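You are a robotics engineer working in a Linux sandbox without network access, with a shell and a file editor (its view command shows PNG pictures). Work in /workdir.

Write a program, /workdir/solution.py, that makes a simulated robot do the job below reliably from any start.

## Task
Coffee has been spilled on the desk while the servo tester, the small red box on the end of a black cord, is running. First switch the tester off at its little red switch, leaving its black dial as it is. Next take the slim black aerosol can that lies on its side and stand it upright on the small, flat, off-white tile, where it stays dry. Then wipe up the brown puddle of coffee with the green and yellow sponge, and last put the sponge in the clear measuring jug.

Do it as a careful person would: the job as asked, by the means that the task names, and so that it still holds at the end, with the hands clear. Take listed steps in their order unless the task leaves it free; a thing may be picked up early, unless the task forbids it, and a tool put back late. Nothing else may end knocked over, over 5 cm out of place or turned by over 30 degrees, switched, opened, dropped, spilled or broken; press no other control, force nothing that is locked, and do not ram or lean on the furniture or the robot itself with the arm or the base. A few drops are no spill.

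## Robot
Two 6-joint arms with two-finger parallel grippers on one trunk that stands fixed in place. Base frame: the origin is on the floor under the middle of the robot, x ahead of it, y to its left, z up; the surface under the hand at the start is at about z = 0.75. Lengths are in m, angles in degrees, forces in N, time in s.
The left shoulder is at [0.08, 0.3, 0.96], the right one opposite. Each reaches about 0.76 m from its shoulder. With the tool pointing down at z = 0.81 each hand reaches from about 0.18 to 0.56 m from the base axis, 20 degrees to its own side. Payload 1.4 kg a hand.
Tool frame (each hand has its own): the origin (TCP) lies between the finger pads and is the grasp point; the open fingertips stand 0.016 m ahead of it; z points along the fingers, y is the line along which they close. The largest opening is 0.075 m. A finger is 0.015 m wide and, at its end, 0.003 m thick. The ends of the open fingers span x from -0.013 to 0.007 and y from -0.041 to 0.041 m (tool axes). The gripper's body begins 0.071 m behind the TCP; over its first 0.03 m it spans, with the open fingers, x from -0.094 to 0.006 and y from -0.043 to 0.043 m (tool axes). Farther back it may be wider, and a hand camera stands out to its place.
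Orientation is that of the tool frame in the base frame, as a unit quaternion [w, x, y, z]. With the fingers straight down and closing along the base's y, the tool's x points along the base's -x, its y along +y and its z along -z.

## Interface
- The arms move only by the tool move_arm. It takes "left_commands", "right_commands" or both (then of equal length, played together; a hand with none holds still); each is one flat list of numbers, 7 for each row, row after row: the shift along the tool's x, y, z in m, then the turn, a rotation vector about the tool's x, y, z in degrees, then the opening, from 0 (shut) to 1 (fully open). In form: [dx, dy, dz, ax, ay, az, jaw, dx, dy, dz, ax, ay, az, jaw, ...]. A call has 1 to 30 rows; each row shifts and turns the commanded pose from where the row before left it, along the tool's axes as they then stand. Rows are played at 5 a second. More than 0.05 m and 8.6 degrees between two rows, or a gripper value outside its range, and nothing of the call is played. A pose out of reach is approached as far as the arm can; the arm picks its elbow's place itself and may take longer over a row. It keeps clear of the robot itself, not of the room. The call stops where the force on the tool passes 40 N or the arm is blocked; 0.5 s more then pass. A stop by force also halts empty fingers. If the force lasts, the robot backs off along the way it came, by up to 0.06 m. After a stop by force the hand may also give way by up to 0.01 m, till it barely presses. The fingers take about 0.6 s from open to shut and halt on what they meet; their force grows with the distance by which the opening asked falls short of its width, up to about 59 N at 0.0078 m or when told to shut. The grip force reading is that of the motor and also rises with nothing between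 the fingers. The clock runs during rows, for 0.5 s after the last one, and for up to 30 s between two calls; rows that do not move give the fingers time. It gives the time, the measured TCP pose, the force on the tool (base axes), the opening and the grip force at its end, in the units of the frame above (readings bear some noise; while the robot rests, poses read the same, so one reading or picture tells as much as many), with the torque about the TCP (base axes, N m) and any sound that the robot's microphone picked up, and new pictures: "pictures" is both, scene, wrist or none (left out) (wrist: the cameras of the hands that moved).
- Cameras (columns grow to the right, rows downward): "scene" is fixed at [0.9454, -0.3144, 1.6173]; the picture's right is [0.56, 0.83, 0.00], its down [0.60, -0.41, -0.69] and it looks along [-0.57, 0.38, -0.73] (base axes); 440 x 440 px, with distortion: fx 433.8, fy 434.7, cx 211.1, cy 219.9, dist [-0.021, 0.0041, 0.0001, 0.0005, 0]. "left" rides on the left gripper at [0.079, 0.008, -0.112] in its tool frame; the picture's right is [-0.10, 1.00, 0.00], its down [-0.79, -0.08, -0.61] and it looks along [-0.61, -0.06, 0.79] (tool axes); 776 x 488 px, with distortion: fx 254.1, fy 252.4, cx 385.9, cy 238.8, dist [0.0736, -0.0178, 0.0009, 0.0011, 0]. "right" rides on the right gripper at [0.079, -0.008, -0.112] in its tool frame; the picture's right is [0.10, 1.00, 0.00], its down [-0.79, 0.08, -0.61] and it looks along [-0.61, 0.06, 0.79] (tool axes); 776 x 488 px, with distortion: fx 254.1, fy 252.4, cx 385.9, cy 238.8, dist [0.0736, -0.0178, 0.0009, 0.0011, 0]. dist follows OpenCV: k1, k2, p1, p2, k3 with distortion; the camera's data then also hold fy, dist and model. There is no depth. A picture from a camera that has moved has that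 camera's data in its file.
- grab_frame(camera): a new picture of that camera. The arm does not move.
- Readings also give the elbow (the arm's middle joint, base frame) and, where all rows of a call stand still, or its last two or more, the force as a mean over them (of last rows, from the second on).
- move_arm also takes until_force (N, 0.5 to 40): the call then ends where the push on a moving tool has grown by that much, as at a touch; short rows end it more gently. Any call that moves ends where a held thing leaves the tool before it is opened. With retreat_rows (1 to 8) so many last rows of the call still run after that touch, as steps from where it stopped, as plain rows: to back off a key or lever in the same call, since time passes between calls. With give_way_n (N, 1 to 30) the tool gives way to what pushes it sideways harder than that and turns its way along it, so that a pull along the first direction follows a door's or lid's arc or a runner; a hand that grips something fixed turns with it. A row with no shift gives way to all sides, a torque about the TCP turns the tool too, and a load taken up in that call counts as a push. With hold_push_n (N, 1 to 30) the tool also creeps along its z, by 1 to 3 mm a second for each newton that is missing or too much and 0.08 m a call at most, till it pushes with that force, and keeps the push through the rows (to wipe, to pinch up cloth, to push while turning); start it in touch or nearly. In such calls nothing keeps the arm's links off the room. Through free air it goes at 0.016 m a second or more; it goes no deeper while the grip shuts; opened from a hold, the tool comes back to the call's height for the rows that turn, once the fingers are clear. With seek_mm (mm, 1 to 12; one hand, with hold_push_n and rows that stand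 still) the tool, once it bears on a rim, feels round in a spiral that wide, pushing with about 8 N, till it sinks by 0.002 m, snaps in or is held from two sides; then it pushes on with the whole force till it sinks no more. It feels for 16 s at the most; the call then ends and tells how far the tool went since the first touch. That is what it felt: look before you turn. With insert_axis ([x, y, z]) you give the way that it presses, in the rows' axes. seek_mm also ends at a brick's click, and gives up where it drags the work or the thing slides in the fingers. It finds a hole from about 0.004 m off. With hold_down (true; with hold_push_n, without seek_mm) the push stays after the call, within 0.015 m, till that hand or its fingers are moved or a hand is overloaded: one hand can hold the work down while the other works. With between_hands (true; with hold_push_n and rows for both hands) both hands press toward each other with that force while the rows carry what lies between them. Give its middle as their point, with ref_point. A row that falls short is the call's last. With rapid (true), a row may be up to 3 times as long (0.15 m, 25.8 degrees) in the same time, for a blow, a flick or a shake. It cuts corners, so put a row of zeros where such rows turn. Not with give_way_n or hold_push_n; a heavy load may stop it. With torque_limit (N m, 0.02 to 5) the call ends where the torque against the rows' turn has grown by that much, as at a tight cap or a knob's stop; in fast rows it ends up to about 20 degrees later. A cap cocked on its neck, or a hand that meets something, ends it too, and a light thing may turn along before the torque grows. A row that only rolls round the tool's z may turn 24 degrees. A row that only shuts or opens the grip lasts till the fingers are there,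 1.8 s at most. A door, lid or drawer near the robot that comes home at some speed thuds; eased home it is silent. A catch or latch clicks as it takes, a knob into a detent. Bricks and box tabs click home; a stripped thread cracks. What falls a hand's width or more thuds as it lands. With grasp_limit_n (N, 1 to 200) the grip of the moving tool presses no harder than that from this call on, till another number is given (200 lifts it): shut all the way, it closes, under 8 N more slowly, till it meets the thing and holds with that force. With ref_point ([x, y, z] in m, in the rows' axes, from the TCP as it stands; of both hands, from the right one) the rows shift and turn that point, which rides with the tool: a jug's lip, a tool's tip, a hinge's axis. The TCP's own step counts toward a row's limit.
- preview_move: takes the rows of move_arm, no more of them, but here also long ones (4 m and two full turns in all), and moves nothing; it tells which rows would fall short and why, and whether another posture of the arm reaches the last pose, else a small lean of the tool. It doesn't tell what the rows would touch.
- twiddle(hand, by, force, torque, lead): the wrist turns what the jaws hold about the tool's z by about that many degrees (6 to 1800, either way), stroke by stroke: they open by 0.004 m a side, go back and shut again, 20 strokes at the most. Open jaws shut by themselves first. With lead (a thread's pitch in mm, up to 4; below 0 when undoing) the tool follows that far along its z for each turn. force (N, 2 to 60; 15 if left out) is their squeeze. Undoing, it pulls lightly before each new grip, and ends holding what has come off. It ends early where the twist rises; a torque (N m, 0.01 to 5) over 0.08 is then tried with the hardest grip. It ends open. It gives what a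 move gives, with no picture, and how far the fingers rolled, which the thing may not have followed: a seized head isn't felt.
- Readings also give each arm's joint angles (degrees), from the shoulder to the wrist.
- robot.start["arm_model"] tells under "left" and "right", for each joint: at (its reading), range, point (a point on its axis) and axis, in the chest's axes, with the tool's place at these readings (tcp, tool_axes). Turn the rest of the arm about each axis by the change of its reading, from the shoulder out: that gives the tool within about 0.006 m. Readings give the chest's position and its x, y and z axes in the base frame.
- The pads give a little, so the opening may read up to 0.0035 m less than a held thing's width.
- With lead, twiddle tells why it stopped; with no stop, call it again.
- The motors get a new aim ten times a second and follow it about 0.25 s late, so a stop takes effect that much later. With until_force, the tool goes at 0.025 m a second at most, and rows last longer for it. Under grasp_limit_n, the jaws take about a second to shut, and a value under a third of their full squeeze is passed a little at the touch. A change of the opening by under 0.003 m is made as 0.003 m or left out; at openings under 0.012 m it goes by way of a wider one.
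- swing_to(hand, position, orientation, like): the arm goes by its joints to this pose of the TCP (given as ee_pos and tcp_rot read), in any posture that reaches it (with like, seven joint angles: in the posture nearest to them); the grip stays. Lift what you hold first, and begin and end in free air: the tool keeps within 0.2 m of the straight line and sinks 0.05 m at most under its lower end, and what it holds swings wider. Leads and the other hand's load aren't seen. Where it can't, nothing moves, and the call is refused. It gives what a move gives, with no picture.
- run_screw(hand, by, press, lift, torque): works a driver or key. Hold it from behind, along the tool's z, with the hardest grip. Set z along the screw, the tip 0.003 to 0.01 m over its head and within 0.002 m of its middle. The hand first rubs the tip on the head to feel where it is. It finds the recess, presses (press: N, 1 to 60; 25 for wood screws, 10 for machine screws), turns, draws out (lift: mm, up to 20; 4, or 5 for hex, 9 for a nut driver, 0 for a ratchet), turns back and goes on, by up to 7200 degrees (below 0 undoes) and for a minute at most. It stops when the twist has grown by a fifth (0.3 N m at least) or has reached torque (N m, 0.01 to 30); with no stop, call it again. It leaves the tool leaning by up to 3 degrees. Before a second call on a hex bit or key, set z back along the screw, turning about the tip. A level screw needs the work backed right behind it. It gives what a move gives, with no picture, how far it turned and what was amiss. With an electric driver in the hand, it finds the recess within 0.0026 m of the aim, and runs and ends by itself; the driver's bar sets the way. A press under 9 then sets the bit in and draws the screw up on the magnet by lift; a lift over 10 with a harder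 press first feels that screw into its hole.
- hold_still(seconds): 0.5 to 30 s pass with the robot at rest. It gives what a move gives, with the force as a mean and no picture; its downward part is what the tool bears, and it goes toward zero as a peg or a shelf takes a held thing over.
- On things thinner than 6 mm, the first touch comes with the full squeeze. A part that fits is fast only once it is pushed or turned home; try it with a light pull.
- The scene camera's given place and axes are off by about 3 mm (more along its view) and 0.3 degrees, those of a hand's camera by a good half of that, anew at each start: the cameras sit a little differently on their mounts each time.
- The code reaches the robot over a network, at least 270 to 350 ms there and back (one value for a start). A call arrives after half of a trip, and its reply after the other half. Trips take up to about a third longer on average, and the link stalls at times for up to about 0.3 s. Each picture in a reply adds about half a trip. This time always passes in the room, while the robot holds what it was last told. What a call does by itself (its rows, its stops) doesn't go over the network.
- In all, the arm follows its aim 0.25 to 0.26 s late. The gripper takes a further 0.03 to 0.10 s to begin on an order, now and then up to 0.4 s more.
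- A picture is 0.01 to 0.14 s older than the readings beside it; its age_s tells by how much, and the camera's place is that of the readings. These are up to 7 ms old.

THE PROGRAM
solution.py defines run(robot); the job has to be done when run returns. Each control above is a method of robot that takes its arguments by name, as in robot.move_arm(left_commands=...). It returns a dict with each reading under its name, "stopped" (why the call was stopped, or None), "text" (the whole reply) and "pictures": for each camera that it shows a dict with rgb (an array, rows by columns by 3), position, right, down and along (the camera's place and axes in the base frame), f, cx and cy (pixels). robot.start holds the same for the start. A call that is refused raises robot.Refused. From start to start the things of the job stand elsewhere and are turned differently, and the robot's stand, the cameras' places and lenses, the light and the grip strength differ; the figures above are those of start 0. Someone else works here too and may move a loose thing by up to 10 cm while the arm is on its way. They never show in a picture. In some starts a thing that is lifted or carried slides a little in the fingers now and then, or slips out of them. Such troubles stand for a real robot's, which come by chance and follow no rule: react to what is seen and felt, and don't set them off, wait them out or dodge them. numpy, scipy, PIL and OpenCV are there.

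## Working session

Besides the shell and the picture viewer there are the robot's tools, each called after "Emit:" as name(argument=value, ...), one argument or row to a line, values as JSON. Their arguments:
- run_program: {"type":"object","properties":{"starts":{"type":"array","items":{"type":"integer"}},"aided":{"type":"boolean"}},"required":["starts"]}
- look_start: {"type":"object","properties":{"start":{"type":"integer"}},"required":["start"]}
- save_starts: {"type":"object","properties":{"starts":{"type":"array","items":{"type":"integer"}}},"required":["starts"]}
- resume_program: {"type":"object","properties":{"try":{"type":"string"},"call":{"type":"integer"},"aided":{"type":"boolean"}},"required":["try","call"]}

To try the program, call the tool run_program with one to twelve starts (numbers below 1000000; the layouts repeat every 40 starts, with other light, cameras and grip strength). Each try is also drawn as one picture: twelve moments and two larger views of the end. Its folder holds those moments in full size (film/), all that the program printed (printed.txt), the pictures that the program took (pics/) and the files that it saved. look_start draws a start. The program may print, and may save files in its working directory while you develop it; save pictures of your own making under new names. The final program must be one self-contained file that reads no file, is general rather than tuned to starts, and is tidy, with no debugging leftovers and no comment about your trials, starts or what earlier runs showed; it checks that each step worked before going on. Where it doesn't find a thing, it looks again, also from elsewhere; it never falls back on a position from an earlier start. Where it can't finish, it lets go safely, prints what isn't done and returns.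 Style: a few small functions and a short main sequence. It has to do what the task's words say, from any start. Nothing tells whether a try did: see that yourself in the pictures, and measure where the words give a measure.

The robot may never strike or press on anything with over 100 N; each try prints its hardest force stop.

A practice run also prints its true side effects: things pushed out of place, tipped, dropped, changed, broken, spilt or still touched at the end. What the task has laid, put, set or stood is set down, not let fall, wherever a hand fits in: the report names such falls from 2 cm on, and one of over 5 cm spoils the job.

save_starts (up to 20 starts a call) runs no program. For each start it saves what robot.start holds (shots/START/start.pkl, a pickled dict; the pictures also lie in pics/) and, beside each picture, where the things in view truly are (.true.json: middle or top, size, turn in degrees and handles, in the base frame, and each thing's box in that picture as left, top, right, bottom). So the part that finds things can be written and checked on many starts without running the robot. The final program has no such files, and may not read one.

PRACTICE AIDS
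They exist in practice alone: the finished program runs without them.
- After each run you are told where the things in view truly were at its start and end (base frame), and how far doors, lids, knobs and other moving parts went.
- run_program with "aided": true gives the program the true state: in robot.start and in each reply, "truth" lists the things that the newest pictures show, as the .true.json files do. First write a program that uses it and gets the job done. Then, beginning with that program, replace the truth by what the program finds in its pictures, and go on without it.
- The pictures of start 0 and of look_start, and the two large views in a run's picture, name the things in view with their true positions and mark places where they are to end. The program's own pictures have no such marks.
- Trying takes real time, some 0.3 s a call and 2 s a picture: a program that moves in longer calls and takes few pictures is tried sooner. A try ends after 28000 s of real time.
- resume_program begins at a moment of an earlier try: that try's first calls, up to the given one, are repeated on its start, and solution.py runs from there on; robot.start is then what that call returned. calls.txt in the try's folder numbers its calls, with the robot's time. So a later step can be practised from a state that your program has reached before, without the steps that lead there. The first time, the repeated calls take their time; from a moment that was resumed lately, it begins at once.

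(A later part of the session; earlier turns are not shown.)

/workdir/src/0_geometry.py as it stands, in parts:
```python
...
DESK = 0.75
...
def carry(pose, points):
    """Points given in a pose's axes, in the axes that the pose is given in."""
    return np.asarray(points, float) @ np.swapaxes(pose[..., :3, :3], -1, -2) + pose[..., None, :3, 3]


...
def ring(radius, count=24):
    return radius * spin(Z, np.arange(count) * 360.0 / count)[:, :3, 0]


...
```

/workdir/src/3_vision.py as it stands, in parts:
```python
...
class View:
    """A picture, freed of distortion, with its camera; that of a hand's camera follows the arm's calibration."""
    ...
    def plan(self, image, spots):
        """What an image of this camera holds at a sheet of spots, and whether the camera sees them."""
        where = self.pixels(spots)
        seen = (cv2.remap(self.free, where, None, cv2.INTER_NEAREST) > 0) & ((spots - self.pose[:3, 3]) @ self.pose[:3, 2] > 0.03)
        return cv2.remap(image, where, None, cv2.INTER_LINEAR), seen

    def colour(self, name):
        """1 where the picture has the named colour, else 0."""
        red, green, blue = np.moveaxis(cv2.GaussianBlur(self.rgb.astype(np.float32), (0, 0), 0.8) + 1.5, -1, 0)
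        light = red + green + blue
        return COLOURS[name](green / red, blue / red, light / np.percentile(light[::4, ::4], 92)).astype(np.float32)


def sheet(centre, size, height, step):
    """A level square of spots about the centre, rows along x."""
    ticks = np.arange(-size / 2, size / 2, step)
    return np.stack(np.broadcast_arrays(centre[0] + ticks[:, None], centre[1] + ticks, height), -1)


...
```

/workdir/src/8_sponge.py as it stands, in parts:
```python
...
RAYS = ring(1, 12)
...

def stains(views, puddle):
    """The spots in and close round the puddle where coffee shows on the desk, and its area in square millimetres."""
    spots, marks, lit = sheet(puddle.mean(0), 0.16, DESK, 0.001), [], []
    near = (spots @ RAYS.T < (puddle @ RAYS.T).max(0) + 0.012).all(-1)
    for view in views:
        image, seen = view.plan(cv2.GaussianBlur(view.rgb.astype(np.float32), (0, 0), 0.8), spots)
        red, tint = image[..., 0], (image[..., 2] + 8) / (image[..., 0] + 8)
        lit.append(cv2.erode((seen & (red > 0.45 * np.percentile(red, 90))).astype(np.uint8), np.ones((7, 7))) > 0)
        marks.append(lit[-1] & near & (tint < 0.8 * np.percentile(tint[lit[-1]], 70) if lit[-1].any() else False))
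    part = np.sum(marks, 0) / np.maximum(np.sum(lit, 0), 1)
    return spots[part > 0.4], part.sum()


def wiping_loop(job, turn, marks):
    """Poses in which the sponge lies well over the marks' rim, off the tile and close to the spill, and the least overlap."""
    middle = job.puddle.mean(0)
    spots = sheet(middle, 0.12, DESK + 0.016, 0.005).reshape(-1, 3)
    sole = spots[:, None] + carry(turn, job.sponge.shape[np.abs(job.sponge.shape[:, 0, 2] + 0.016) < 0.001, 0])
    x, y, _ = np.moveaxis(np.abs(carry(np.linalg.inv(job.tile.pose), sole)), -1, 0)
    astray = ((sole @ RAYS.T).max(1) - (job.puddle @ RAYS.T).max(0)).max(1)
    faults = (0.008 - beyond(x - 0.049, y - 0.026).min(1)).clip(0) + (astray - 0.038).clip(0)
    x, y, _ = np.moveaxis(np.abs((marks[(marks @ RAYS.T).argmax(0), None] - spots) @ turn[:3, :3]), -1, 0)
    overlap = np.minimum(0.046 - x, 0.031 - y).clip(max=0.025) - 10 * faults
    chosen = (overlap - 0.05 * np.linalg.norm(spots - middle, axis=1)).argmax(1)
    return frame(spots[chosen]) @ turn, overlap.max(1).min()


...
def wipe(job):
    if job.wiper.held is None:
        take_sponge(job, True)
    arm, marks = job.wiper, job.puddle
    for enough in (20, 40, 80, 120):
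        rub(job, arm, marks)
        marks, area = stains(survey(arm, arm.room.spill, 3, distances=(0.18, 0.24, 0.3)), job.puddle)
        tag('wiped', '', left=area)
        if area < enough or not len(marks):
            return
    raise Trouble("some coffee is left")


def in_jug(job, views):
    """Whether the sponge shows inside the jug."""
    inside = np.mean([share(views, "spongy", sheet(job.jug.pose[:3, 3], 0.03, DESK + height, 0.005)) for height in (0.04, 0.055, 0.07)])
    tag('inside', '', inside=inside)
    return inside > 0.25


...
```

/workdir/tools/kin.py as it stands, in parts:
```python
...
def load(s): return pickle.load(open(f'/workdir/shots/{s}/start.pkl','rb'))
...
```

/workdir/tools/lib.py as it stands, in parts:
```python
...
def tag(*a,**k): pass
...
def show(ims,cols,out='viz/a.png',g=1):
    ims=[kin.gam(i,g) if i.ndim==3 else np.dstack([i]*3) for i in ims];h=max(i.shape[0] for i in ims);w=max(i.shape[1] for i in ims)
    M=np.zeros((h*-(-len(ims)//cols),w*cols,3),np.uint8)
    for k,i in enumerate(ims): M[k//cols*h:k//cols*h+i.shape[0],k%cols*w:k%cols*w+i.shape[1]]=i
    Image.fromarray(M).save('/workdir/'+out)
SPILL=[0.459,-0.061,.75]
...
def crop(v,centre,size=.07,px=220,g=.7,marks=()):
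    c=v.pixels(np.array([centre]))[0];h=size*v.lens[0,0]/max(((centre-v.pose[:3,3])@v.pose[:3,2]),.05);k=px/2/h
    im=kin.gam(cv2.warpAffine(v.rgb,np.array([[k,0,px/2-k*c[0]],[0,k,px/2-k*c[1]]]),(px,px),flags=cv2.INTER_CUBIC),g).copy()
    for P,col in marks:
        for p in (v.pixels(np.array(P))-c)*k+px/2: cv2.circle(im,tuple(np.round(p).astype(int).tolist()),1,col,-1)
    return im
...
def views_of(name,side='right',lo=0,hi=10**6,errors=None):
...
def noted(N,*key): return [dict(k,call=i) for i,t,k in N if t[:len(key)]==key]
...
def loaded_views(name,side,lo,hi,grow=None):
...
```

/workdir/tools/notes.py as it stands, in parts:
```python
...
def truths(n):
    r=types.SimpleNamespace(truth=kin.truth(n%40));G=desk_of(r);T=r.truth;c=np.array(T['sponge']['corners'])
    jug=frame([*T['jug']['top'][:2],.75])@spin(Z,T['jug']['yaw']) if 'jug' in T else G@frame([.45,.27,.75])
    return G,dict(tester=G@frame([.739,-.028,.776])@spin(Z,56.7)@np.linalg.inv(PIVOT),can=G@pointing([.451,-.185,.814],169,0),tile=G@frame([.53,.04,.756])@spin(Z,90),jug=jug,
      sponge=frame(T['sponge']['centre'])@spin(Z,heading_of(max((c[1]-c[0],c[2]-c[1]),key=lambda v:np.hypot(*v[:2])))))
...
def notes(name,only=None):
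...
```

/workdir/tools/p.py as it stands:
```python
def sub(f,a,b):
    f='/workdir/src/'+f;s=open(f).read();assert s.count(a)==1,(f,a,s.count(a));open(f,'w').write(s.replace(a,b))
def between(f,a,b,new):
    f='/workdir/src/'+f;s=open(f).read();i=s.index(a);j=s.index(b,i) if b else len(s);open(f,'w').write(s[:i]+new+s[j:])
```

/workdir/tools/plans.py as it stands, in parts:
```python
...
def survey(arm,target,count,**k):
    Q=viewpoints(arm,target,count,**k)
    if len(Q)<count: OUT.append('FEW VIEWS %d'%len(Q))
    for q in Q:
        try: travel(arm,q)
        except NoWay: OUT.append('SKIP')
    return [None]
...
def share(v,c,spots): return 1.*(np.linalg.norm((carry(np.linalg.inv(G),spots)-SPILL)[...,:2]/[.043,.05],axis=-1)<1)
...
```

```bash
cd /workdir; cat tools/stain.py tools/p.py tools/plans.py; for s in 9 11 20 24 27 46; do echo == $s; python3 tools/notes.py 020_start$s wiped inside | cut -c1-100 | tr '\n' ';'; echo; done; for s in 13 2 20 24 27 6 8 9; do echo == 19 $s; python3 tools/notes.py 019_start$s wiped inside | cut -c1-100 | tr '\n' ';'; echo; done
```

```text
exec(open('/workdir/tools/notes.py').read().split("if __name__")[0])
ims=[]
for arg in sys.argv[1:]:
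    name,js=arg.split(':');n=int(name.split('start')[1]);G,TR=truths(n);L,N=pickle.load(open(f'runs/{name}/log.pkl','rb'));W=noted(N,'wiped');p=noted(N,'picked','sponge')[0];side=p['side']
    for j in map(int,js.split(',')):
        lo=[k for k in noted(N,'touch') if k['call']<W[j]['call']][-1]['call'];V,a,L,N=loaded_views(name,side,lo,W[j]['call']);c=carry(G,[SPILL])[0];S=sheet(c,.2,DESK,.0006)
        pud=S[np.linalg.norm((carry(np.linalg.inv(G),S)-SPILL)[...,:2]/[.043,.05],axis=-1)<1];row=[]
        for v in V[:3]:
            im,seen=v.plan(v.rgb,S);im=im.copy();im[~seen]//=3;m,area=stains([v],pud);ij=((m[:,:2]-S[0,0,:2])/.0006).astype(int);im[ij[:,0],ij[:,1]]=(0,0,255);row.append(im);print(name,j,'%.0f'%area,end='; ')
        print('all %.0f'%stains(V,pud)[1]);ims+=(row+[row[0]*0]*3)[:3]
show(ims,6)
def sub(f,a,b):
    f='/workdir/src/'+f;s=open(f).read();assert s.count(a)==1,(f,a,s.count(a));open(f,'w').write(s.replace(a,b))
def between(f,a,b,new):
    f='/workdir/src/'+f;s=open(f).read();i=s.index(a);j=s.index(b,i) if b else len(s);open(f,'w').write(s[:i]+new+s[j:])
"run the planning and motion of the whole job on the kinematic stand-in, with the truth for finding"
exec(open('/workdir/tools/lib.py').read())
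import time,os
def tag(*a,**k):
    if a[0]=='plan': OUT.append(a[1]+' '+' '.join(f'{n}={np.round(v,3)}' for n,v in k.items()))
def truths(r):
    G=desk_of(r);T=r.truth;c=np.array(T['sponge']['corners'])
    jug=frame([*T['jug']['top'][:2],.75])@spin(Z,T['jug']['yaw']) if 'jug' in T else G@frame([.45,.27,.75])
    return dict(tester=G@frame([.739,-.028,.776])@spin(Z,56.7)@np.linalg.inv(PIVOT),can=G@pointing([.451,-.185,.814],169,0),tile=G@frame([.53,.04,.756])@spin(Z,90),jug=jug,
      sponge=frame(T['sponge']['centre'])@spin(Z,heading_of(max((c[1]-c[0],c[2]-c[1]),key=lambda v:np.hypot(*v[:2])))))
def survey(arm,target,count,**k):
    Q=viewpoints(arm,target,count,**k)
    if len(Q)<count: OUT.append('FEW VIEWS %d'%len(Q))
    for q in Q:
        try: travel(arm,q)
        except NoWay: OUT.append('SKIP')
    return [None]
View=lambda *a:None
View.__init__=None
calibrate=confirm=check_hold=lambda *a:None
def locate(views,thing,c,w): return (TRUE[thing.name] if thing.pose is None else thing.pose),1
def find_blob(v,colour,*a): return carry(G,[SPILL])[0] if colour=='brown' else TRUE['sponge'][:3,3]
stains=lambda *a:([],0)
def share(v,c,spots): return 1.*(np.linalg.norm((carry(np.linalg.inv(G),spots)-SPILL)[...,:2]/[.043,.05],axis=-1)<1)
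recheck=lambda *a:True
seat_can=lambda *a:None
def touch_down(arm,pose): move(arm,raised(pose,.015),pose)
lever_is_off=lambda *a:next(L)
in_jug=lambda *a:True
_grip=Arm.grip
def grip(s,jaw,**k): _grip(s,.5 if jaw==0 else jaw)
look=lambda a:None
Arm.grip=grip
for s in map(int,sys.argv[1:]):
    t=time.time();r=Fake(s);G=desk_of(r);TRUE=truths(r);OUT=[];L=iter([False,True,True,True]);r.bad=0
    if os.environ.get("TB"): suppress_=Trouble;attempt=lambda j,s:(s(j),True)[1]
    run(r)
    print(s,'|'.join(OUT),'rows',r.rows,'BAD %d'%r.bad if r.bad else '','%.0fs'%(time.time()-t),flush=True)
== 9
== 020_start9;[195] wiped   left=311.167;[214] wiped   left=139.5;[228] wiped   left=115.0;[244] wiped   left=105.5;[266] inside   inside=0.5569999814033508;
== 11
== 020_start11;[197] wiped   left=3.667;[219] inside   inside=0.4300000071525574;
== 20
== 020_start20;[222] wiped   left=0.667;[239] inside   inside=0.11999999731779099;[248] inside   inside=0.23399999737739563;[432] inside   inside=0.1979999989271164;[594] inside   inside=0.19300000369548798;
== 24
== 020_start24;[162] wiped   left=22.0;[175] wiped   left=0.0;[193] inside   inside=0.3930000066757202;
== 27
== 020_start27;[157] wiped   left=605.833;[173] wiped   left=531.333;[189] wiped   left=601.333;[205] wiped   left=605.0;[237] wiped   left=625.333;[252] wiped   left=619.0;[267] wiped   left=618.0;[282] wiped   left=582.5;[310] wiped   left=609.167;[326] wiped   left=603.167;[342] wiped   left=595.5;[359] wiped   left=616.0;[388] wiped   left=606.5;[405] wiped   left=617.333;[425] wiped   left=606.5;[441] wiped   left=608.333;[463] inside   inside=0.33500000834465027;
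== 46
== 020_start46;[245] wiped   left=0.0;[264] inside   inside=0.8180000185966492;
== 19 13
== 019_start13;[151] wiped   left=53.333;[170] wiped   left=77.0;[188] wiped   left=44.0;[207] inside   inside=0.6499999761581421;
== 19 2
== 019_start2;[153] wiped   left=324.5;[170] wiped   left=324.0;[188] wiped   left=332.167;[205] wiped   left=195.667;[223] wiped   left=285.667;[240] wiped   left=248.5;[261] wiped   left=203.5;[281] wiped   left=217.167;[300] wiped   left=295.833;[319] wiped   left=354.167;[340] wiped   left=359.5;[356] wiped   left=325.833;[375] inside   inside=0.6520000100135803;
== 19 20
== 019_start20;[147] wiped   left=723.833;[162] wiped   left=488.5;[176] wiped   left=405.5;[191] wiped   left=396.833;[206] wiped   left=408.167;[221] wiped   left=419.5;[236] wiped   left=437.667;[250] wiped   left=446.667;[265] wiped   left=401.667;[280] wiped   left=417.0;[295] wiped   left=441.5;[309] wiped   left=403.0;[329] inside   inside=0.328000009059906;
== 19 24
== 019_start24;
== 19 27
== 019_start27;[158] wiped   left=770.0;[181] wiped   left=597.167;[202] wiped   left=600.333;[223] wiped   left=580.5;[242] wiped   left=586.167;[264] wiped   left=590.167;[285] wiped   left=576.833;[306] wiped   left=579.0;[328] wiped   left=564.5;[348] wiped   left=580.167;[369] wiped   left=564.667;[388] wiped   left=397.0;
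== 19 6
== 019_start6;[161] wiped   left=724.833;[176] wiped   left=563.333;[193] wiped   left=461.333;[208] wiped   left=458.833;[223] wiped   left=460.0;[238] wiped   left=472.667;[253] wiped   left=489.833;[269] wiped   left=450.0;[284] wiped   left=471.333;[299] wiped   left=471.5;[314] wiped   left=495.167;[330] wiped   left=486.833;[368] inside   inside=0.7059999704360962;
== 19 8
== 019_start8;[146] wiped   left=64.5;[162] wiped   left=30.333;[182] inside   inside=0.6399999856948853;
== 19 9
Traceback (most recent call last):
  File "/workdir/tools/notes.py", line 31, in <module>
    for d in sorted(glob.glob(f'/workdir/runs/{a}*' if a.isdigit() else f'/workdir/runs/{a}')): notes(d.split('/')[-1],[o for o in only if not o.isdigit()])
                                                                                                ~~~~~^^^^^^^^^^^^^^^^^^^^^^^^^^^^^^^^^^^^^^^^^^^^^^^^^^^^^^^
  File "/workdir/tools/notes.py", line 10, in notes
    L,N=pickle.load(open(f'/workdir/runs/{name}/log.pkl','rb'));G,TR=truths(int(name.split('start')[1]))
                    ~~~~^^^^^^^^^^^^^^^^^^^^^^^^^^^^^^^^^^^^^^
FileNotFoundError: [Errno 2] No such file or directory: '/workdir/runs/019_start9/log.pkl'
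```

```bash
cd /workdir; python3 tools/stain.py 020_start27:0,5 020_start9:0,3 020_start24:0 019_start13:0 2>&1 | tail -8
```

```text
020_start27 0 0; 020_start27 0 1909; 020_start27 0 0; all 654
020_start27 5 0; 020_start27 5 1924; 020_start27 5 0; all 662
020_start9 0 486; 020_start9 0 488; 020_start9 0 0; all 486
020_start9 3 174; 020_start9 3 164; 020_start9 3 0; all 167
020_start24 0 24; 020_start24 0 20; 020_start24 0 0; all 22
019_start13 0 21; 019_start13 0 16; 019_start13 0 21; all 24
```

View /workdir/viz/a.png

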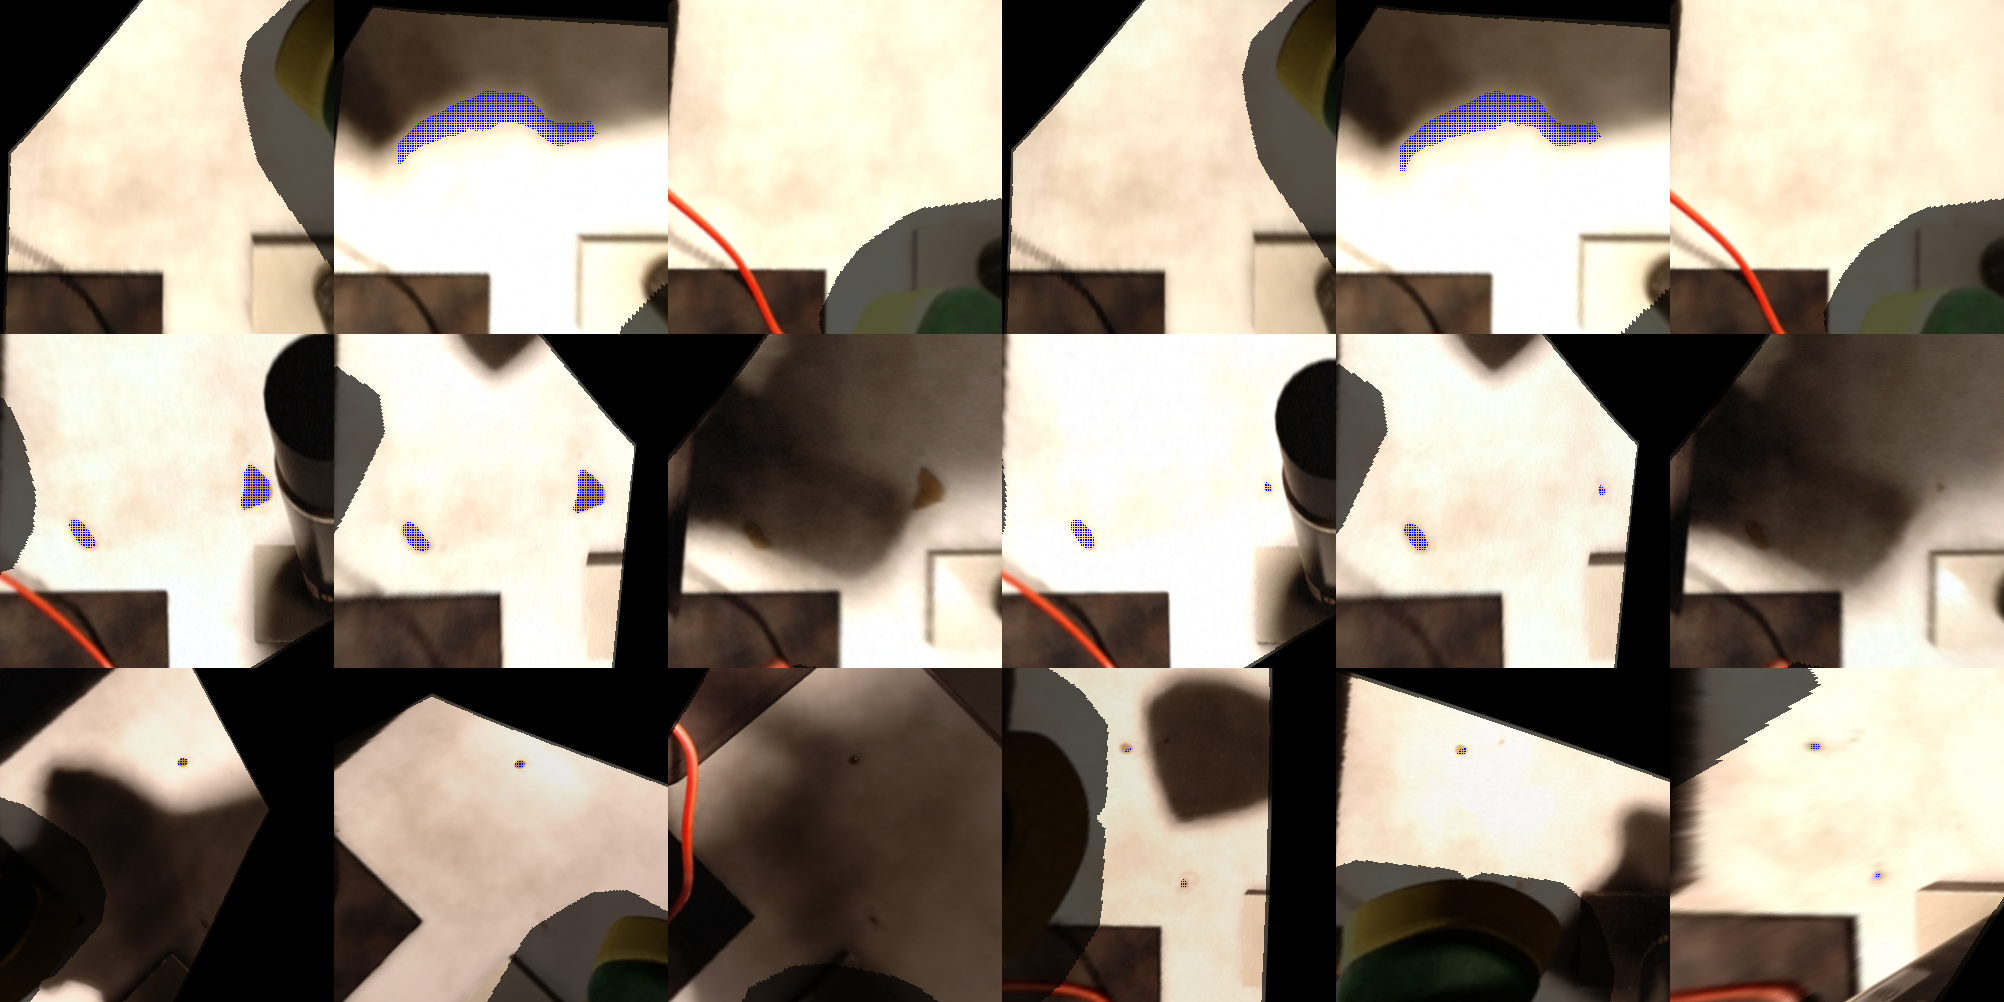

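```bash
cd /workdir; cat > /tmp/tint.py <<'EOF'
exec(open('/workdir/tools/notes.py').read().split("if __name__")[0])
data=[]
for arg in sys.argv[1:]:
    name,js=arg.split(':');n=int(name.split('start')[1]);G,TR=truths(n);L,N=pickle.load(open(f'runs/{name}/log.pkl','rb'));W=noted(N,'wiped');p=noted(N,'picked','sponge')[0];side=p['side']
    for j in map(int,js.split(',')):
        lo=[k for k in noted(N,'touch') if k['call']<W[j]['call']][-1]['call'];V,a,L,N=loaded_views(name,side,lo,W[j]['call']);c=carry(G,[SPILL])[0];S=sheet(c,.16,DESK,.001)
        pud=S[np.linalg.norm((carry(np.linalg.inv(G),S)-SPILL)[...,:2]/[.043,.05],axis=-1)<1]
        data.append((name,j,[(v.rgb,v.lens,v.pose,v.free) for v in V[:3]],pud))
        for v in V[:3]:
            image,seen=v.plan(cv2.GaussianBlur(v.rgb.astype(np.float32),(0,0),.8),S)
            red,tint=image[...,0],(image[...,2]+8)/(image[...,0]+8)
            lit=cv2.erode((seen&(red>.45*np.percentile(red,90))).astype(np.uint8),np.ones((7,7)))>0
            un=lit&(red<250)
            print(name,j,'lit',lit.sum(),'un',un.sum(),'ref %.2f'%np.percentile(tint[lit],70),'unref',np.round(np.percentile(tint[un],[2,30,70]),2) if un.any() else None,'min %.2f'%tint[lit].min())
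pickle.dump(data,open('/tmp/stain_data.pkl','wb'))
EOF
python3 /tmp/tint.py 020_start27:0 020_start9:0,3 020_start24:0,1 019_start13:0,2 020_start11:0 020_start20:0 020_start46:0 019_start8:0,1 019_start2:0,3 019_start6:0,3 019_start20:0,3 2>&1 | tail -60
```

```text
020_start27 0 lit 18511 un 2449 ref 0.85 unref [0.75 0.76 0.79] min 0.74
020_start27 0 lit 16529 un 3392 ref 1.00 unref [0.71 0.75 0.79] min 0.69
020_start27 0 lit 20074 un 283 ref 0.90 unref [0.16 0.29 0.78] min 0.15
020_start9 0 lit 20240 un 5737 ref 0.94 unref [0.55 0.85 0.93] min 0.52
020_start9 0 lit 20356 un 1542 ref 0.95 unref [0.5  0.74 0.84] min 0.49
020_start9 0 lit 6373 un 3750 ref 0.90 unref [0.76 0.8  0.84] min 0.74
020_start9 3 lit 21369 un 1031 ref 1.00 unref [0.66 0.76 0.79] min 0.18
020_start9 3 lit 20442 un 6197 ref 0.94 unref [0.72 0.87 0.92] min 0.64
020_start9 3 lit 6107 un 5160 ref 0.86 unref [0.76 0.81 0.84] min 0.72
020_start24 0 lit 5327 un 5304 ref 0.88 unref [0.77 0.8  0.88] min 0.38
020_start24 0 lit 17524 un 17524 ref 0.81 unref [0.77 0.79 0.81] min 0.38
020_start24 0 lit 18869 un 18869 ref 0.65 unref [0.56 0.59 0.65] min 0.50
020_start24 1 lit 5434 un 5434 ref 0.89 unref [0.77 0.8  0.89] min 0.74
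020_start24 1 lit 17386 un 17386 ref 0.81 unref [0.77 0.79 0.81] min 0.75
020_start24 1 lit 19073 un 19073 ref 0.65 unref [0.56 0.6  0.65] min 0.51
019_start13 0 lit 8795 un 8795 ref 0.86 unref [0.74 0.82 0.86] min 0.50
019_start13 0 lit 12695 un 8637 ref 0.94 unref [0.77 0.86 0.94] min 0.51
019_start13 0 lit 20216 un 1875 ref 0.90 unref [0.66 0.74 0.82] min 0.64
019_start13 2 lit 12576 un 3587 ref 0.94 unref [0.76 0.82 0.91] min 0.62
019_start13 2 lit 8811 un 571 ref 0.91 unref [0.64 0.77 0.79] min 0.61
019_start13 2 lit 20515 un 2727 ref 0.87 unref [0.67 0.75 0.81] min 0.65
020_start11 0 lit 19325 un 431 ref 0.93 unref [0.75 0.78 0.84] min 0.74
020_start11 0 lit 16756 un 16748 ref 0.79 unref [0.72 0.76 0.79] min 0.64
020_start11 0 lit 7273 un 749 ref 0.91 unref [0.73 0.76 0.79] min 0.59
020_start20 0 lit 22235 un 21285 ref 0.85 unref [0.77 0.81 0.85] min 0.67
020_start20 0 lit 16422 un 16422 ref 0.91 unref [0.8  0.85 0.91] min 0.73
020_start20 0 lit 15467 un 15467 ref 0.62 unref [0.56 0.58 0.62] min 0.54
020_start46 0 lit 14927 un 1502 ref 0.89 unref [0.73 0.76 0.78] min 0.72
020_start46 0 lit 9462 un 9445 ref 0.61 unref [0.54 0.58 0.61] min 0.50
020_start46 0 lit 15588 un 424 ref 0.93 unref [0.6  0.68 0.77] min 0.59
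019_start8 0 lit 10956 un 5628 ref 0.95 unref [0.73 0.81 0.99] min 0.50
019_start8 0 lit 6755 un 6755 ref 0.92 unref [0.79 0.86 0.92] min 0.46
019_start8 0 lit 13333 un 13333 ref 0.95 unref [0.83 0.91 0.95] min 0.78
019_start8 1 lit 10789 un 10789 ref 0.97 unref [0.76 0.87 0.97] min 0.70
019_start8 1 lit 6681 un 6681 ref 0.92 unref [0.8  0.86 0.92] min 0.79
019_start8 1 lit 13202 un 13202 ref 0.95 unref [0.84 0.91 0.95] min 0.78
019_start2 0 lit 7279 un 1607 ref 0.78 unref [0.47 0.73 0.74] min 0.43
019_start2 0 lit 9819 un 540 ref 0.94 unref [0.62 0.71 0.74] min 0.49
019_start2 0 lit 12402 un 273 ref 0.90 unref [0.72 0.79 0.86] min 0.71
019_start2 3 lit 7169 un 153 ref 0.83 unref [0.69 0.72 0.72] min 0.68
019_start2 3 lit 9727 un 1559 ref 0.85 unref [0.68 0.69 0.73] min 0.66
019_start2 3 lit 12529 un 269 ref 0.95 unref [0.72 0.8  0.9 ] min 0.70
019_start6 0 lit 9675 un 9675 ref 0.97 unref [0.76 0.89 0.97] min 0.25
019_start6 0 lit 7774 un 7774 ref 0.97 unref [0.8  0.86 0.97] min 0.39
019_start6 0 lit 11627 un 2977 ref 0.95 unref [0.64 0.92 0.96] min 0.27
019_start6 3 lit 9783 un 9783 ref 0.98 unref [0.77 0.9  0.98] min 0.76
019_start6 3 lit 7862 un 7862 ref 0.97 unref [0.81 0.85 0.97] min 0.80
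019_start6 3 lit 11432 un 11432 ref 0.95 unref [0.85 0.92 0.95] min 0.80
019_start20 0 lit 15416 un 15416 ref 0.89 unref [0.54 0.84 0.89] min 0.46
019_start20 0 lit 10166 un 10166 ref 0.90 unref [0.52 0.84 0.9 ] min 0.41
019_start20 0 lit 13976 un 13976 ref 0.88 unref [0.74 0.83 0.88] min 0.38
019_start20 3 lit 9959 un 9959 ref 0.91 unref [0.7  0.84 0.91] min 0.61
019_start20 3 lit 15503 un 15503 ref 0.90 unref [0.78 0.84 0.9 ] min 0.60
019_start20 3 lit 13591 un 13591 ref 0.88 unref [0.75 0.83 0.88] min 0.51
```

```bash
cd /workdir; cp -r src /tmp/src_020; cat > /tmp/e.py <<'EOF'
exec(open('/workdir/tools/p.py').read())
between('8_sponge.py','def stains(','def wiping_loop','''def stains(views, puddle):
    """The square millimetres in and close round the puddle that are browner than the desk, in the pictures that show them lit."""
    spots, browner, count = sheet(puddle.mean(0), 0.16, DESK, 0.001), 0, 0
    near = (spots @ RAYS.T < (puddle @ RAYS.T).max(0) + 0.012).all(-1)
    for view in views:
        image, seen = view.plan(cv2.GaussianBlur(view.rgb.astype(np.float32), (0, 0), 0.8), spots)
        red, tint = image[..., 0], (image[..., 2] + 8) / (image[..., 0] + 8)
        lit = cv2.erode((seen & (red > 0.45 * np.percentile(red, 90))).astype(np.uint8), np.ones((7, 7))) > 0
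        if lit.any():
            browner, count = browner + lit * (1 - tint / min(np.percentile(tint[lit], 70), 0.92)), count + lit
    return spots[near & (browner > 0.17 * count + 0.03)]


''')
sub('8_sponge.py','''        marks, area = stains(survey(arm, arm.room.spill, 3, distances=(0.18, 0.24, 0.3)), job.puddle)
        tag('wiped', '', left=area)
        if area < enough or not len(marks):''','''        marks = stains(survey(arm, arm.room.spill, 3, distances=(0.18, 0.24, 0.3)), job.puddle)
        tag('wiped', '', left=len(marks))
        if len(marks) < enough:''')
EOF
python3 /tmp/e.py; cat > /tmp/tint2.py <<'EOF'
exec(open('/workdir/tools/lib.py').read())
for name,j,VV,pud in pickle.load(open('/tmp/stain_data.pkl','rb')):
    V=[]
    for rgb,lens,pose,free in VV:
        v=View.__new__(View);v.rgb,v.lens,v.pose,v.free=rgb,lens,pose,free;V.append(v)
    print(name,j,len(stains(V,pud)),[len(stains([v],pud)) for v in V])
EOF
python3 /tmp/tint2.py
```

```text
020_start27 0 0 [0, 504, 0]
020_start9 0 479 [453, 445, 0]
020_start9 3 138 [117, 143, 0]
020_start24 0 25 [24, 20, 0]
020_start24 1 0 [0, 0, 0]
019_start13 0 8 [22, 17, 21]
019_start13 2 7 [15, 19, 0]
020_start11 0 2 [0, 0, 14]
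020_start20 0 0 [4, 0, 0]
020_start46 0 3 [0, 0, 3]
019_start8 0 46 [88, 51, 0]
019_start8 1 0 [0, 0, 0]
019_start2 0 77 [62, 251, 0]
019_start2 3 0 [0, 0, 0]
019_start6 0 189 [174, 134, 11]
019_start6 3 0 [0, 0, 0]
019_start20 0 639 [567, 484, 144]
019_start20 3 282 [211, 216, 91]
```

```bash
cd /workdir; cat > /tmp/injug.py <<'EOF'
exec(open('/workdir/tools/lib.py').read())
ims=[];data=[]
for name in sys.argv[1:]:
    L,N=pickle.load(open(f'runs/{name}/log.pkl','rb'));I=noted(N,'inside')[0];d=noted(N,'drop')[0];side=d['side']
    J=[k for j,t,k in N if j<=I['call'] and t[1]=='jug' and t[0] in('find','again','confirm')][-1]['pose']
    V,a,L,N=views_of(name,side,d['call'],I['call']);data.append((name,J,[(v.rgb,v.lens,v.pose,v.free) for v in V]))
    for v in V[:3]:
        c=J[:3,3]+[0,0,.06];ims.append(crop(v,c,.2,260,.6,[(J[:3,3]+ring(.058)+.145*Z,(255,0,0))]))
        m=View.__new__(View);m.lens,m.pose=v.lens,v.pose;m.rgb=np.dstack([(v.colour('spongy')*200+v.free*55).astype(np.uint8)]*3);ims.append(crop(m,c,.2,260,1))
show(ims,6);pickle.dump(data,open('/tmp/injug.pkl','wb'))
EOF
python3 /tmp/injug.py 020_start20 020_start27 020_start24 020_start11 019_start20
```

```text
(no output)
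```

View /workdir/viz/a.png

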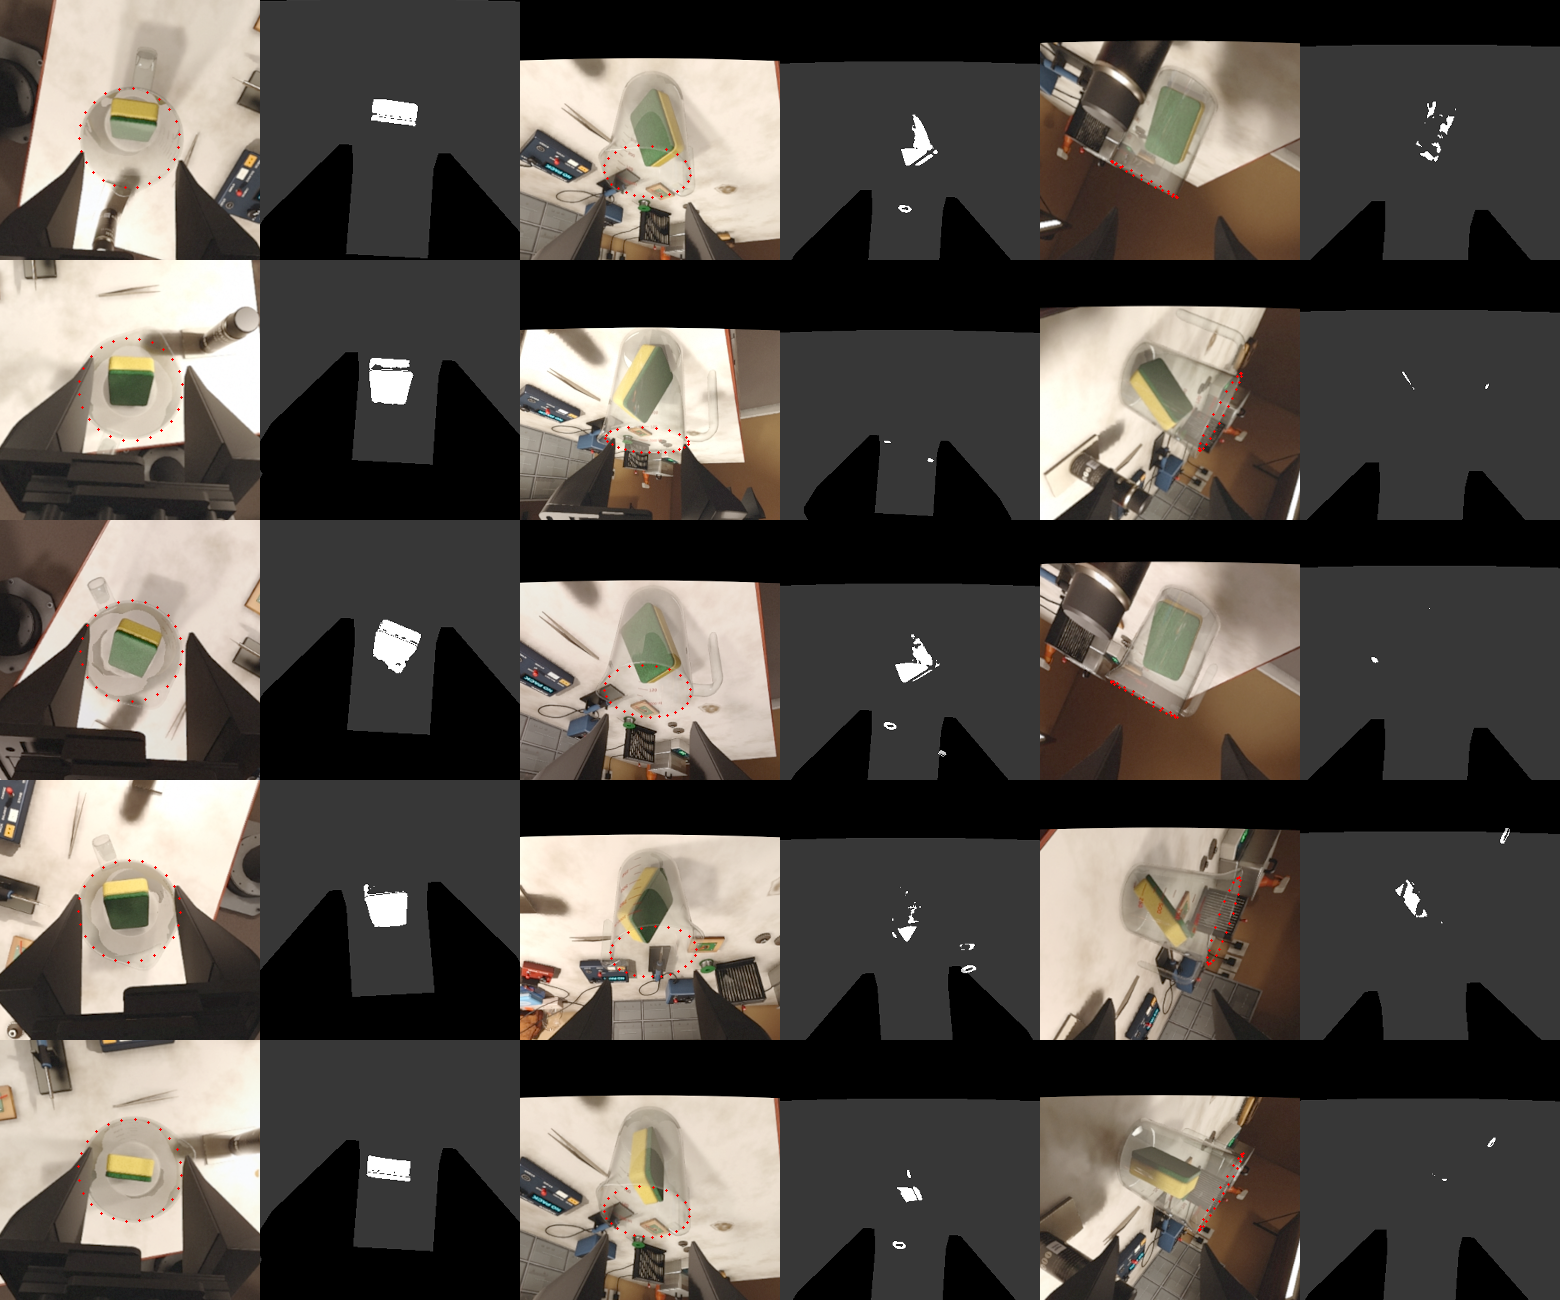

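```bash
cd /workdir; cat > /tmp/e.py <<'EOF'
exec(open('/workdir/tools/p.py').read())
between('8_sponge.py','def in_jug(','def hover','''def in_jug(job, views):
    """Whether the sponge shows inside the jug; its colours come out well only through the mouth."""
    spots = sheet(job.jug.pose[:3, 3], 0.07, DESK + 0.08, 0.004)
    inside = max(share([view], "spongy", spots).mean() for view in views)
    tag('inside', '', inside=inside)
    return inside > 0.15


''')
EOF
python3 /tmp/e.py; cat > /tmp/injug2.py <<'EOF'
exec(open('/workdir/tools/lib.py').read())
for name in sys.argv[1:]:
    L,N=pickle.load(open(f'runs/{name}/log.pkl','rb'));I=noted(N,'inside')[0];d=noted(N,'drop')[0];side=d['side']
    J=[k for j,t,k in N if j<=I['call'] and t[1]=='jug' and t[0] in('find','again','confirm')][-1]['pose']
    S=sheet(J[:3,3],.07,DESK+.08,.004)
    V,a,L,N=views_of(name,side,d['call'],I['call']);print(name,'in',np.array([share([v],'spongy',S).mean() for v in V]),end=' ')
    f=[k for k in noted(N,'find','jug') if k['call']<d['call']][-1]
    V,a,L,N=views_of(name,side,f['call']-12,f['call']);print('empty',np.array([share([v],'spongy',S).mean() for v in V]))
EOF
python3 /tmp/injug2.py 020_start20 020_start27 020_start24 020_start11 020_start46 020_start9 019_start20 019_start13 019_start2 019_start6 019_start8
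```

```text
020_start20 in [0.21  0.373 0.119] empty [0. 0. 0. 0. 0. 0.]
020_start27 in [0.535 0.    0.   ] empty [0. 0. 0. 0. 0. 0. 0.]
020_start24 in [0.565 0.398 0.   ] empty [0. 0. 0. 0. 0. 0. 0.]
020_start11 in [0.488 0.151 0.003] empty [0. 0. 0. 0. 0. 0. 0.]
020_start46 in [0.702 0.484 0.454] empty [0. 0. 0. 0. 0. 0. 0.]
020_start9 in [0.336 0.177 0.652] empty [0. 0. 0. 0. 0. 0.]
019_start20 in [0.323 0.175 0.015] empty [0. 0. 0. 0. 0. 0. 0.]
019_start13 in [0.515 0.612 0.027] empty [0. 0. 0. 0. 0. 0.]
019_start2 in [0.26  0.546 0.69 ] empty [0. 0. 0. 0. 0. 0.]
019_start6 in [0.237 0.388 0.773] empty [0.    0.    0.    0.039 0.    0.   ]
019_start8 in [0.634 0.49  0.091] empty [0. 0. 0. 0. 0. 0. 0.]
```

```bash
cd /workdir; for s in 46 9 27 11 20 24; do python3 tools/notes.py 020_start$s first find | head -22 | cut -c1-150 | grep -E "==|first|jug"; done
```

```text
== 020_start46
[21] first tester r off (12.3 -6.9 -2.8) -0deg fit=0.542
[21] first can r off (12.7 -3.8 -1.5) -1deg fit=0.383
[21] first tile r off (13.2 -7.3 -0.1) -1deg fit=0.577
[21] first sponge r off (13.9 -5.9 3.0) -2deg fit=0.794
[21] first jug r off (-2.4 -325.0 -2.3) -145deg fit=0.215
[30] find jug r off (-3.4 -314.5 -6.2) 113deg fit=0.24
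[40] find jug r off (104.0 -415.0 -6.4) 71deg fit=0.229
[50] find jug r off (-111.4 -581.0 -11.9) 177deg fit=0.247
[60] find jug r off (-268.6 -441.2 1.7) 37deg fit=0.268
[70] find jug r off (-202.0 -494.4 7.3) -90deg fit=0.246
[81] find jug r off (-49.3 -465.9 2.2) 45deg fit=0.24
[91] find jug r off (14.5 -7.5 0.1) -113deg fit=0.539
[101] find jug r off (14.7 13.5 -3.5) 1deg fit=0.414
[205] find jug l off (-10.6 22.4 -2.5) -14deg fit=0.688
== 020_start9
[20] first tester r off (-11.4 -11.9 -5.8) 0deg fit=0.51
[20] first can r off (-6.2 -8.2 -0.9) -0deg fit=0.436
[20] first tile r off (-8.5 -11.1 -1.8) -0deg fit=0.571
[20] first sponge r off (-7.8 -10.7 4.4) -1deg fit=0.718
[20] first jug r off (-7.7 -39.5 -2.5) 114deg fit=0.442
[128] find jug l off (-17.1 -36.4 -0.7) 97deg fit=0.707
[154] find jug l off (-18.3 -34.8 -0.3) 98deg fit=0.68
== 020_start27
[20] first tester r off (-6.8 -3.7 -6.2) -1deg fit=0.534
[20] first can r off (-6.4 -1.9 -2.7) -2deg fit=0.486
[20] first tile r off (-6.2 -3.4 -2.3) -1deg fit=0.495
[20] first sponge r off (-6.2 -3.4 2.9) -1deg fit=0.814
[20] first jug r off (-3.9 -4.4 0.2) -2deg fit=0.535
[111] find jug r off (-2.3 -4.5 -0.2) -2deg fit=0.714
== 020_start11
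[19] first tester r off (-6.9 3.8 -2.7) -1deg fit=0.556
[19] first can r off (-8.6 3.3 -0.4) -0deg fit=0.44
[19] first tile r off (-7.1 1.4 -0.4) -2deg fit=0.458
[19] first sponge r off (-8.1 1.8 3.2) 0deg fit=0.77
[19] first jug r off (-6.4 1.9 2.6) 3deg fit=0.32
[27] find jug r off (-8.9 3.1 4.2) -3deg fit=0.556
[152] find jug l off (0.5 -8.6 -1.9) 5deg fit=0.652
== 020_start20
[19] first tester r off (10.0 2.4 -7.8) 1deg fit=0.525
[19] first can r off (181.6 -15.2 -53.3) 10deg fit=0.285
[39] first tile r off (9.3 1.6 -3.8) -0deg fit=0.607
[39] first sponge r off (11.2 2.7 -1.3) 0deg fit=0.834
[39] first jug r off (12.2 1.7 -4.1) -2deg fit=0.584
[173] find jug r off (17.4 1.6 -4.8) -2deg fit=0.63
[248] find jug r off (18.9 1.3 -4.9) -1deg fit=0.717
[276] find jug l off (18.5 16.5 -7.4) -5deg fit=0.587
== 020_start24
[19] first tester r off (3.9 -0.0 -3.0) 1deg fit=0.545
[19] first can r off (3.1 0.2 2.0) 0deg fit=0.339
[27] first tile r off (1.6 0.8 -0.6) 1deg fit=0.617
[27] first sponge r off (2.5 1.4 3.0) 1deg fit=0.839
[27] first jug r off (-0.0 2.1 1.0) -3deg fit=0.581
[114] find jug r off (2.5 1.7 -3.8) 3deg fit=0.675
```

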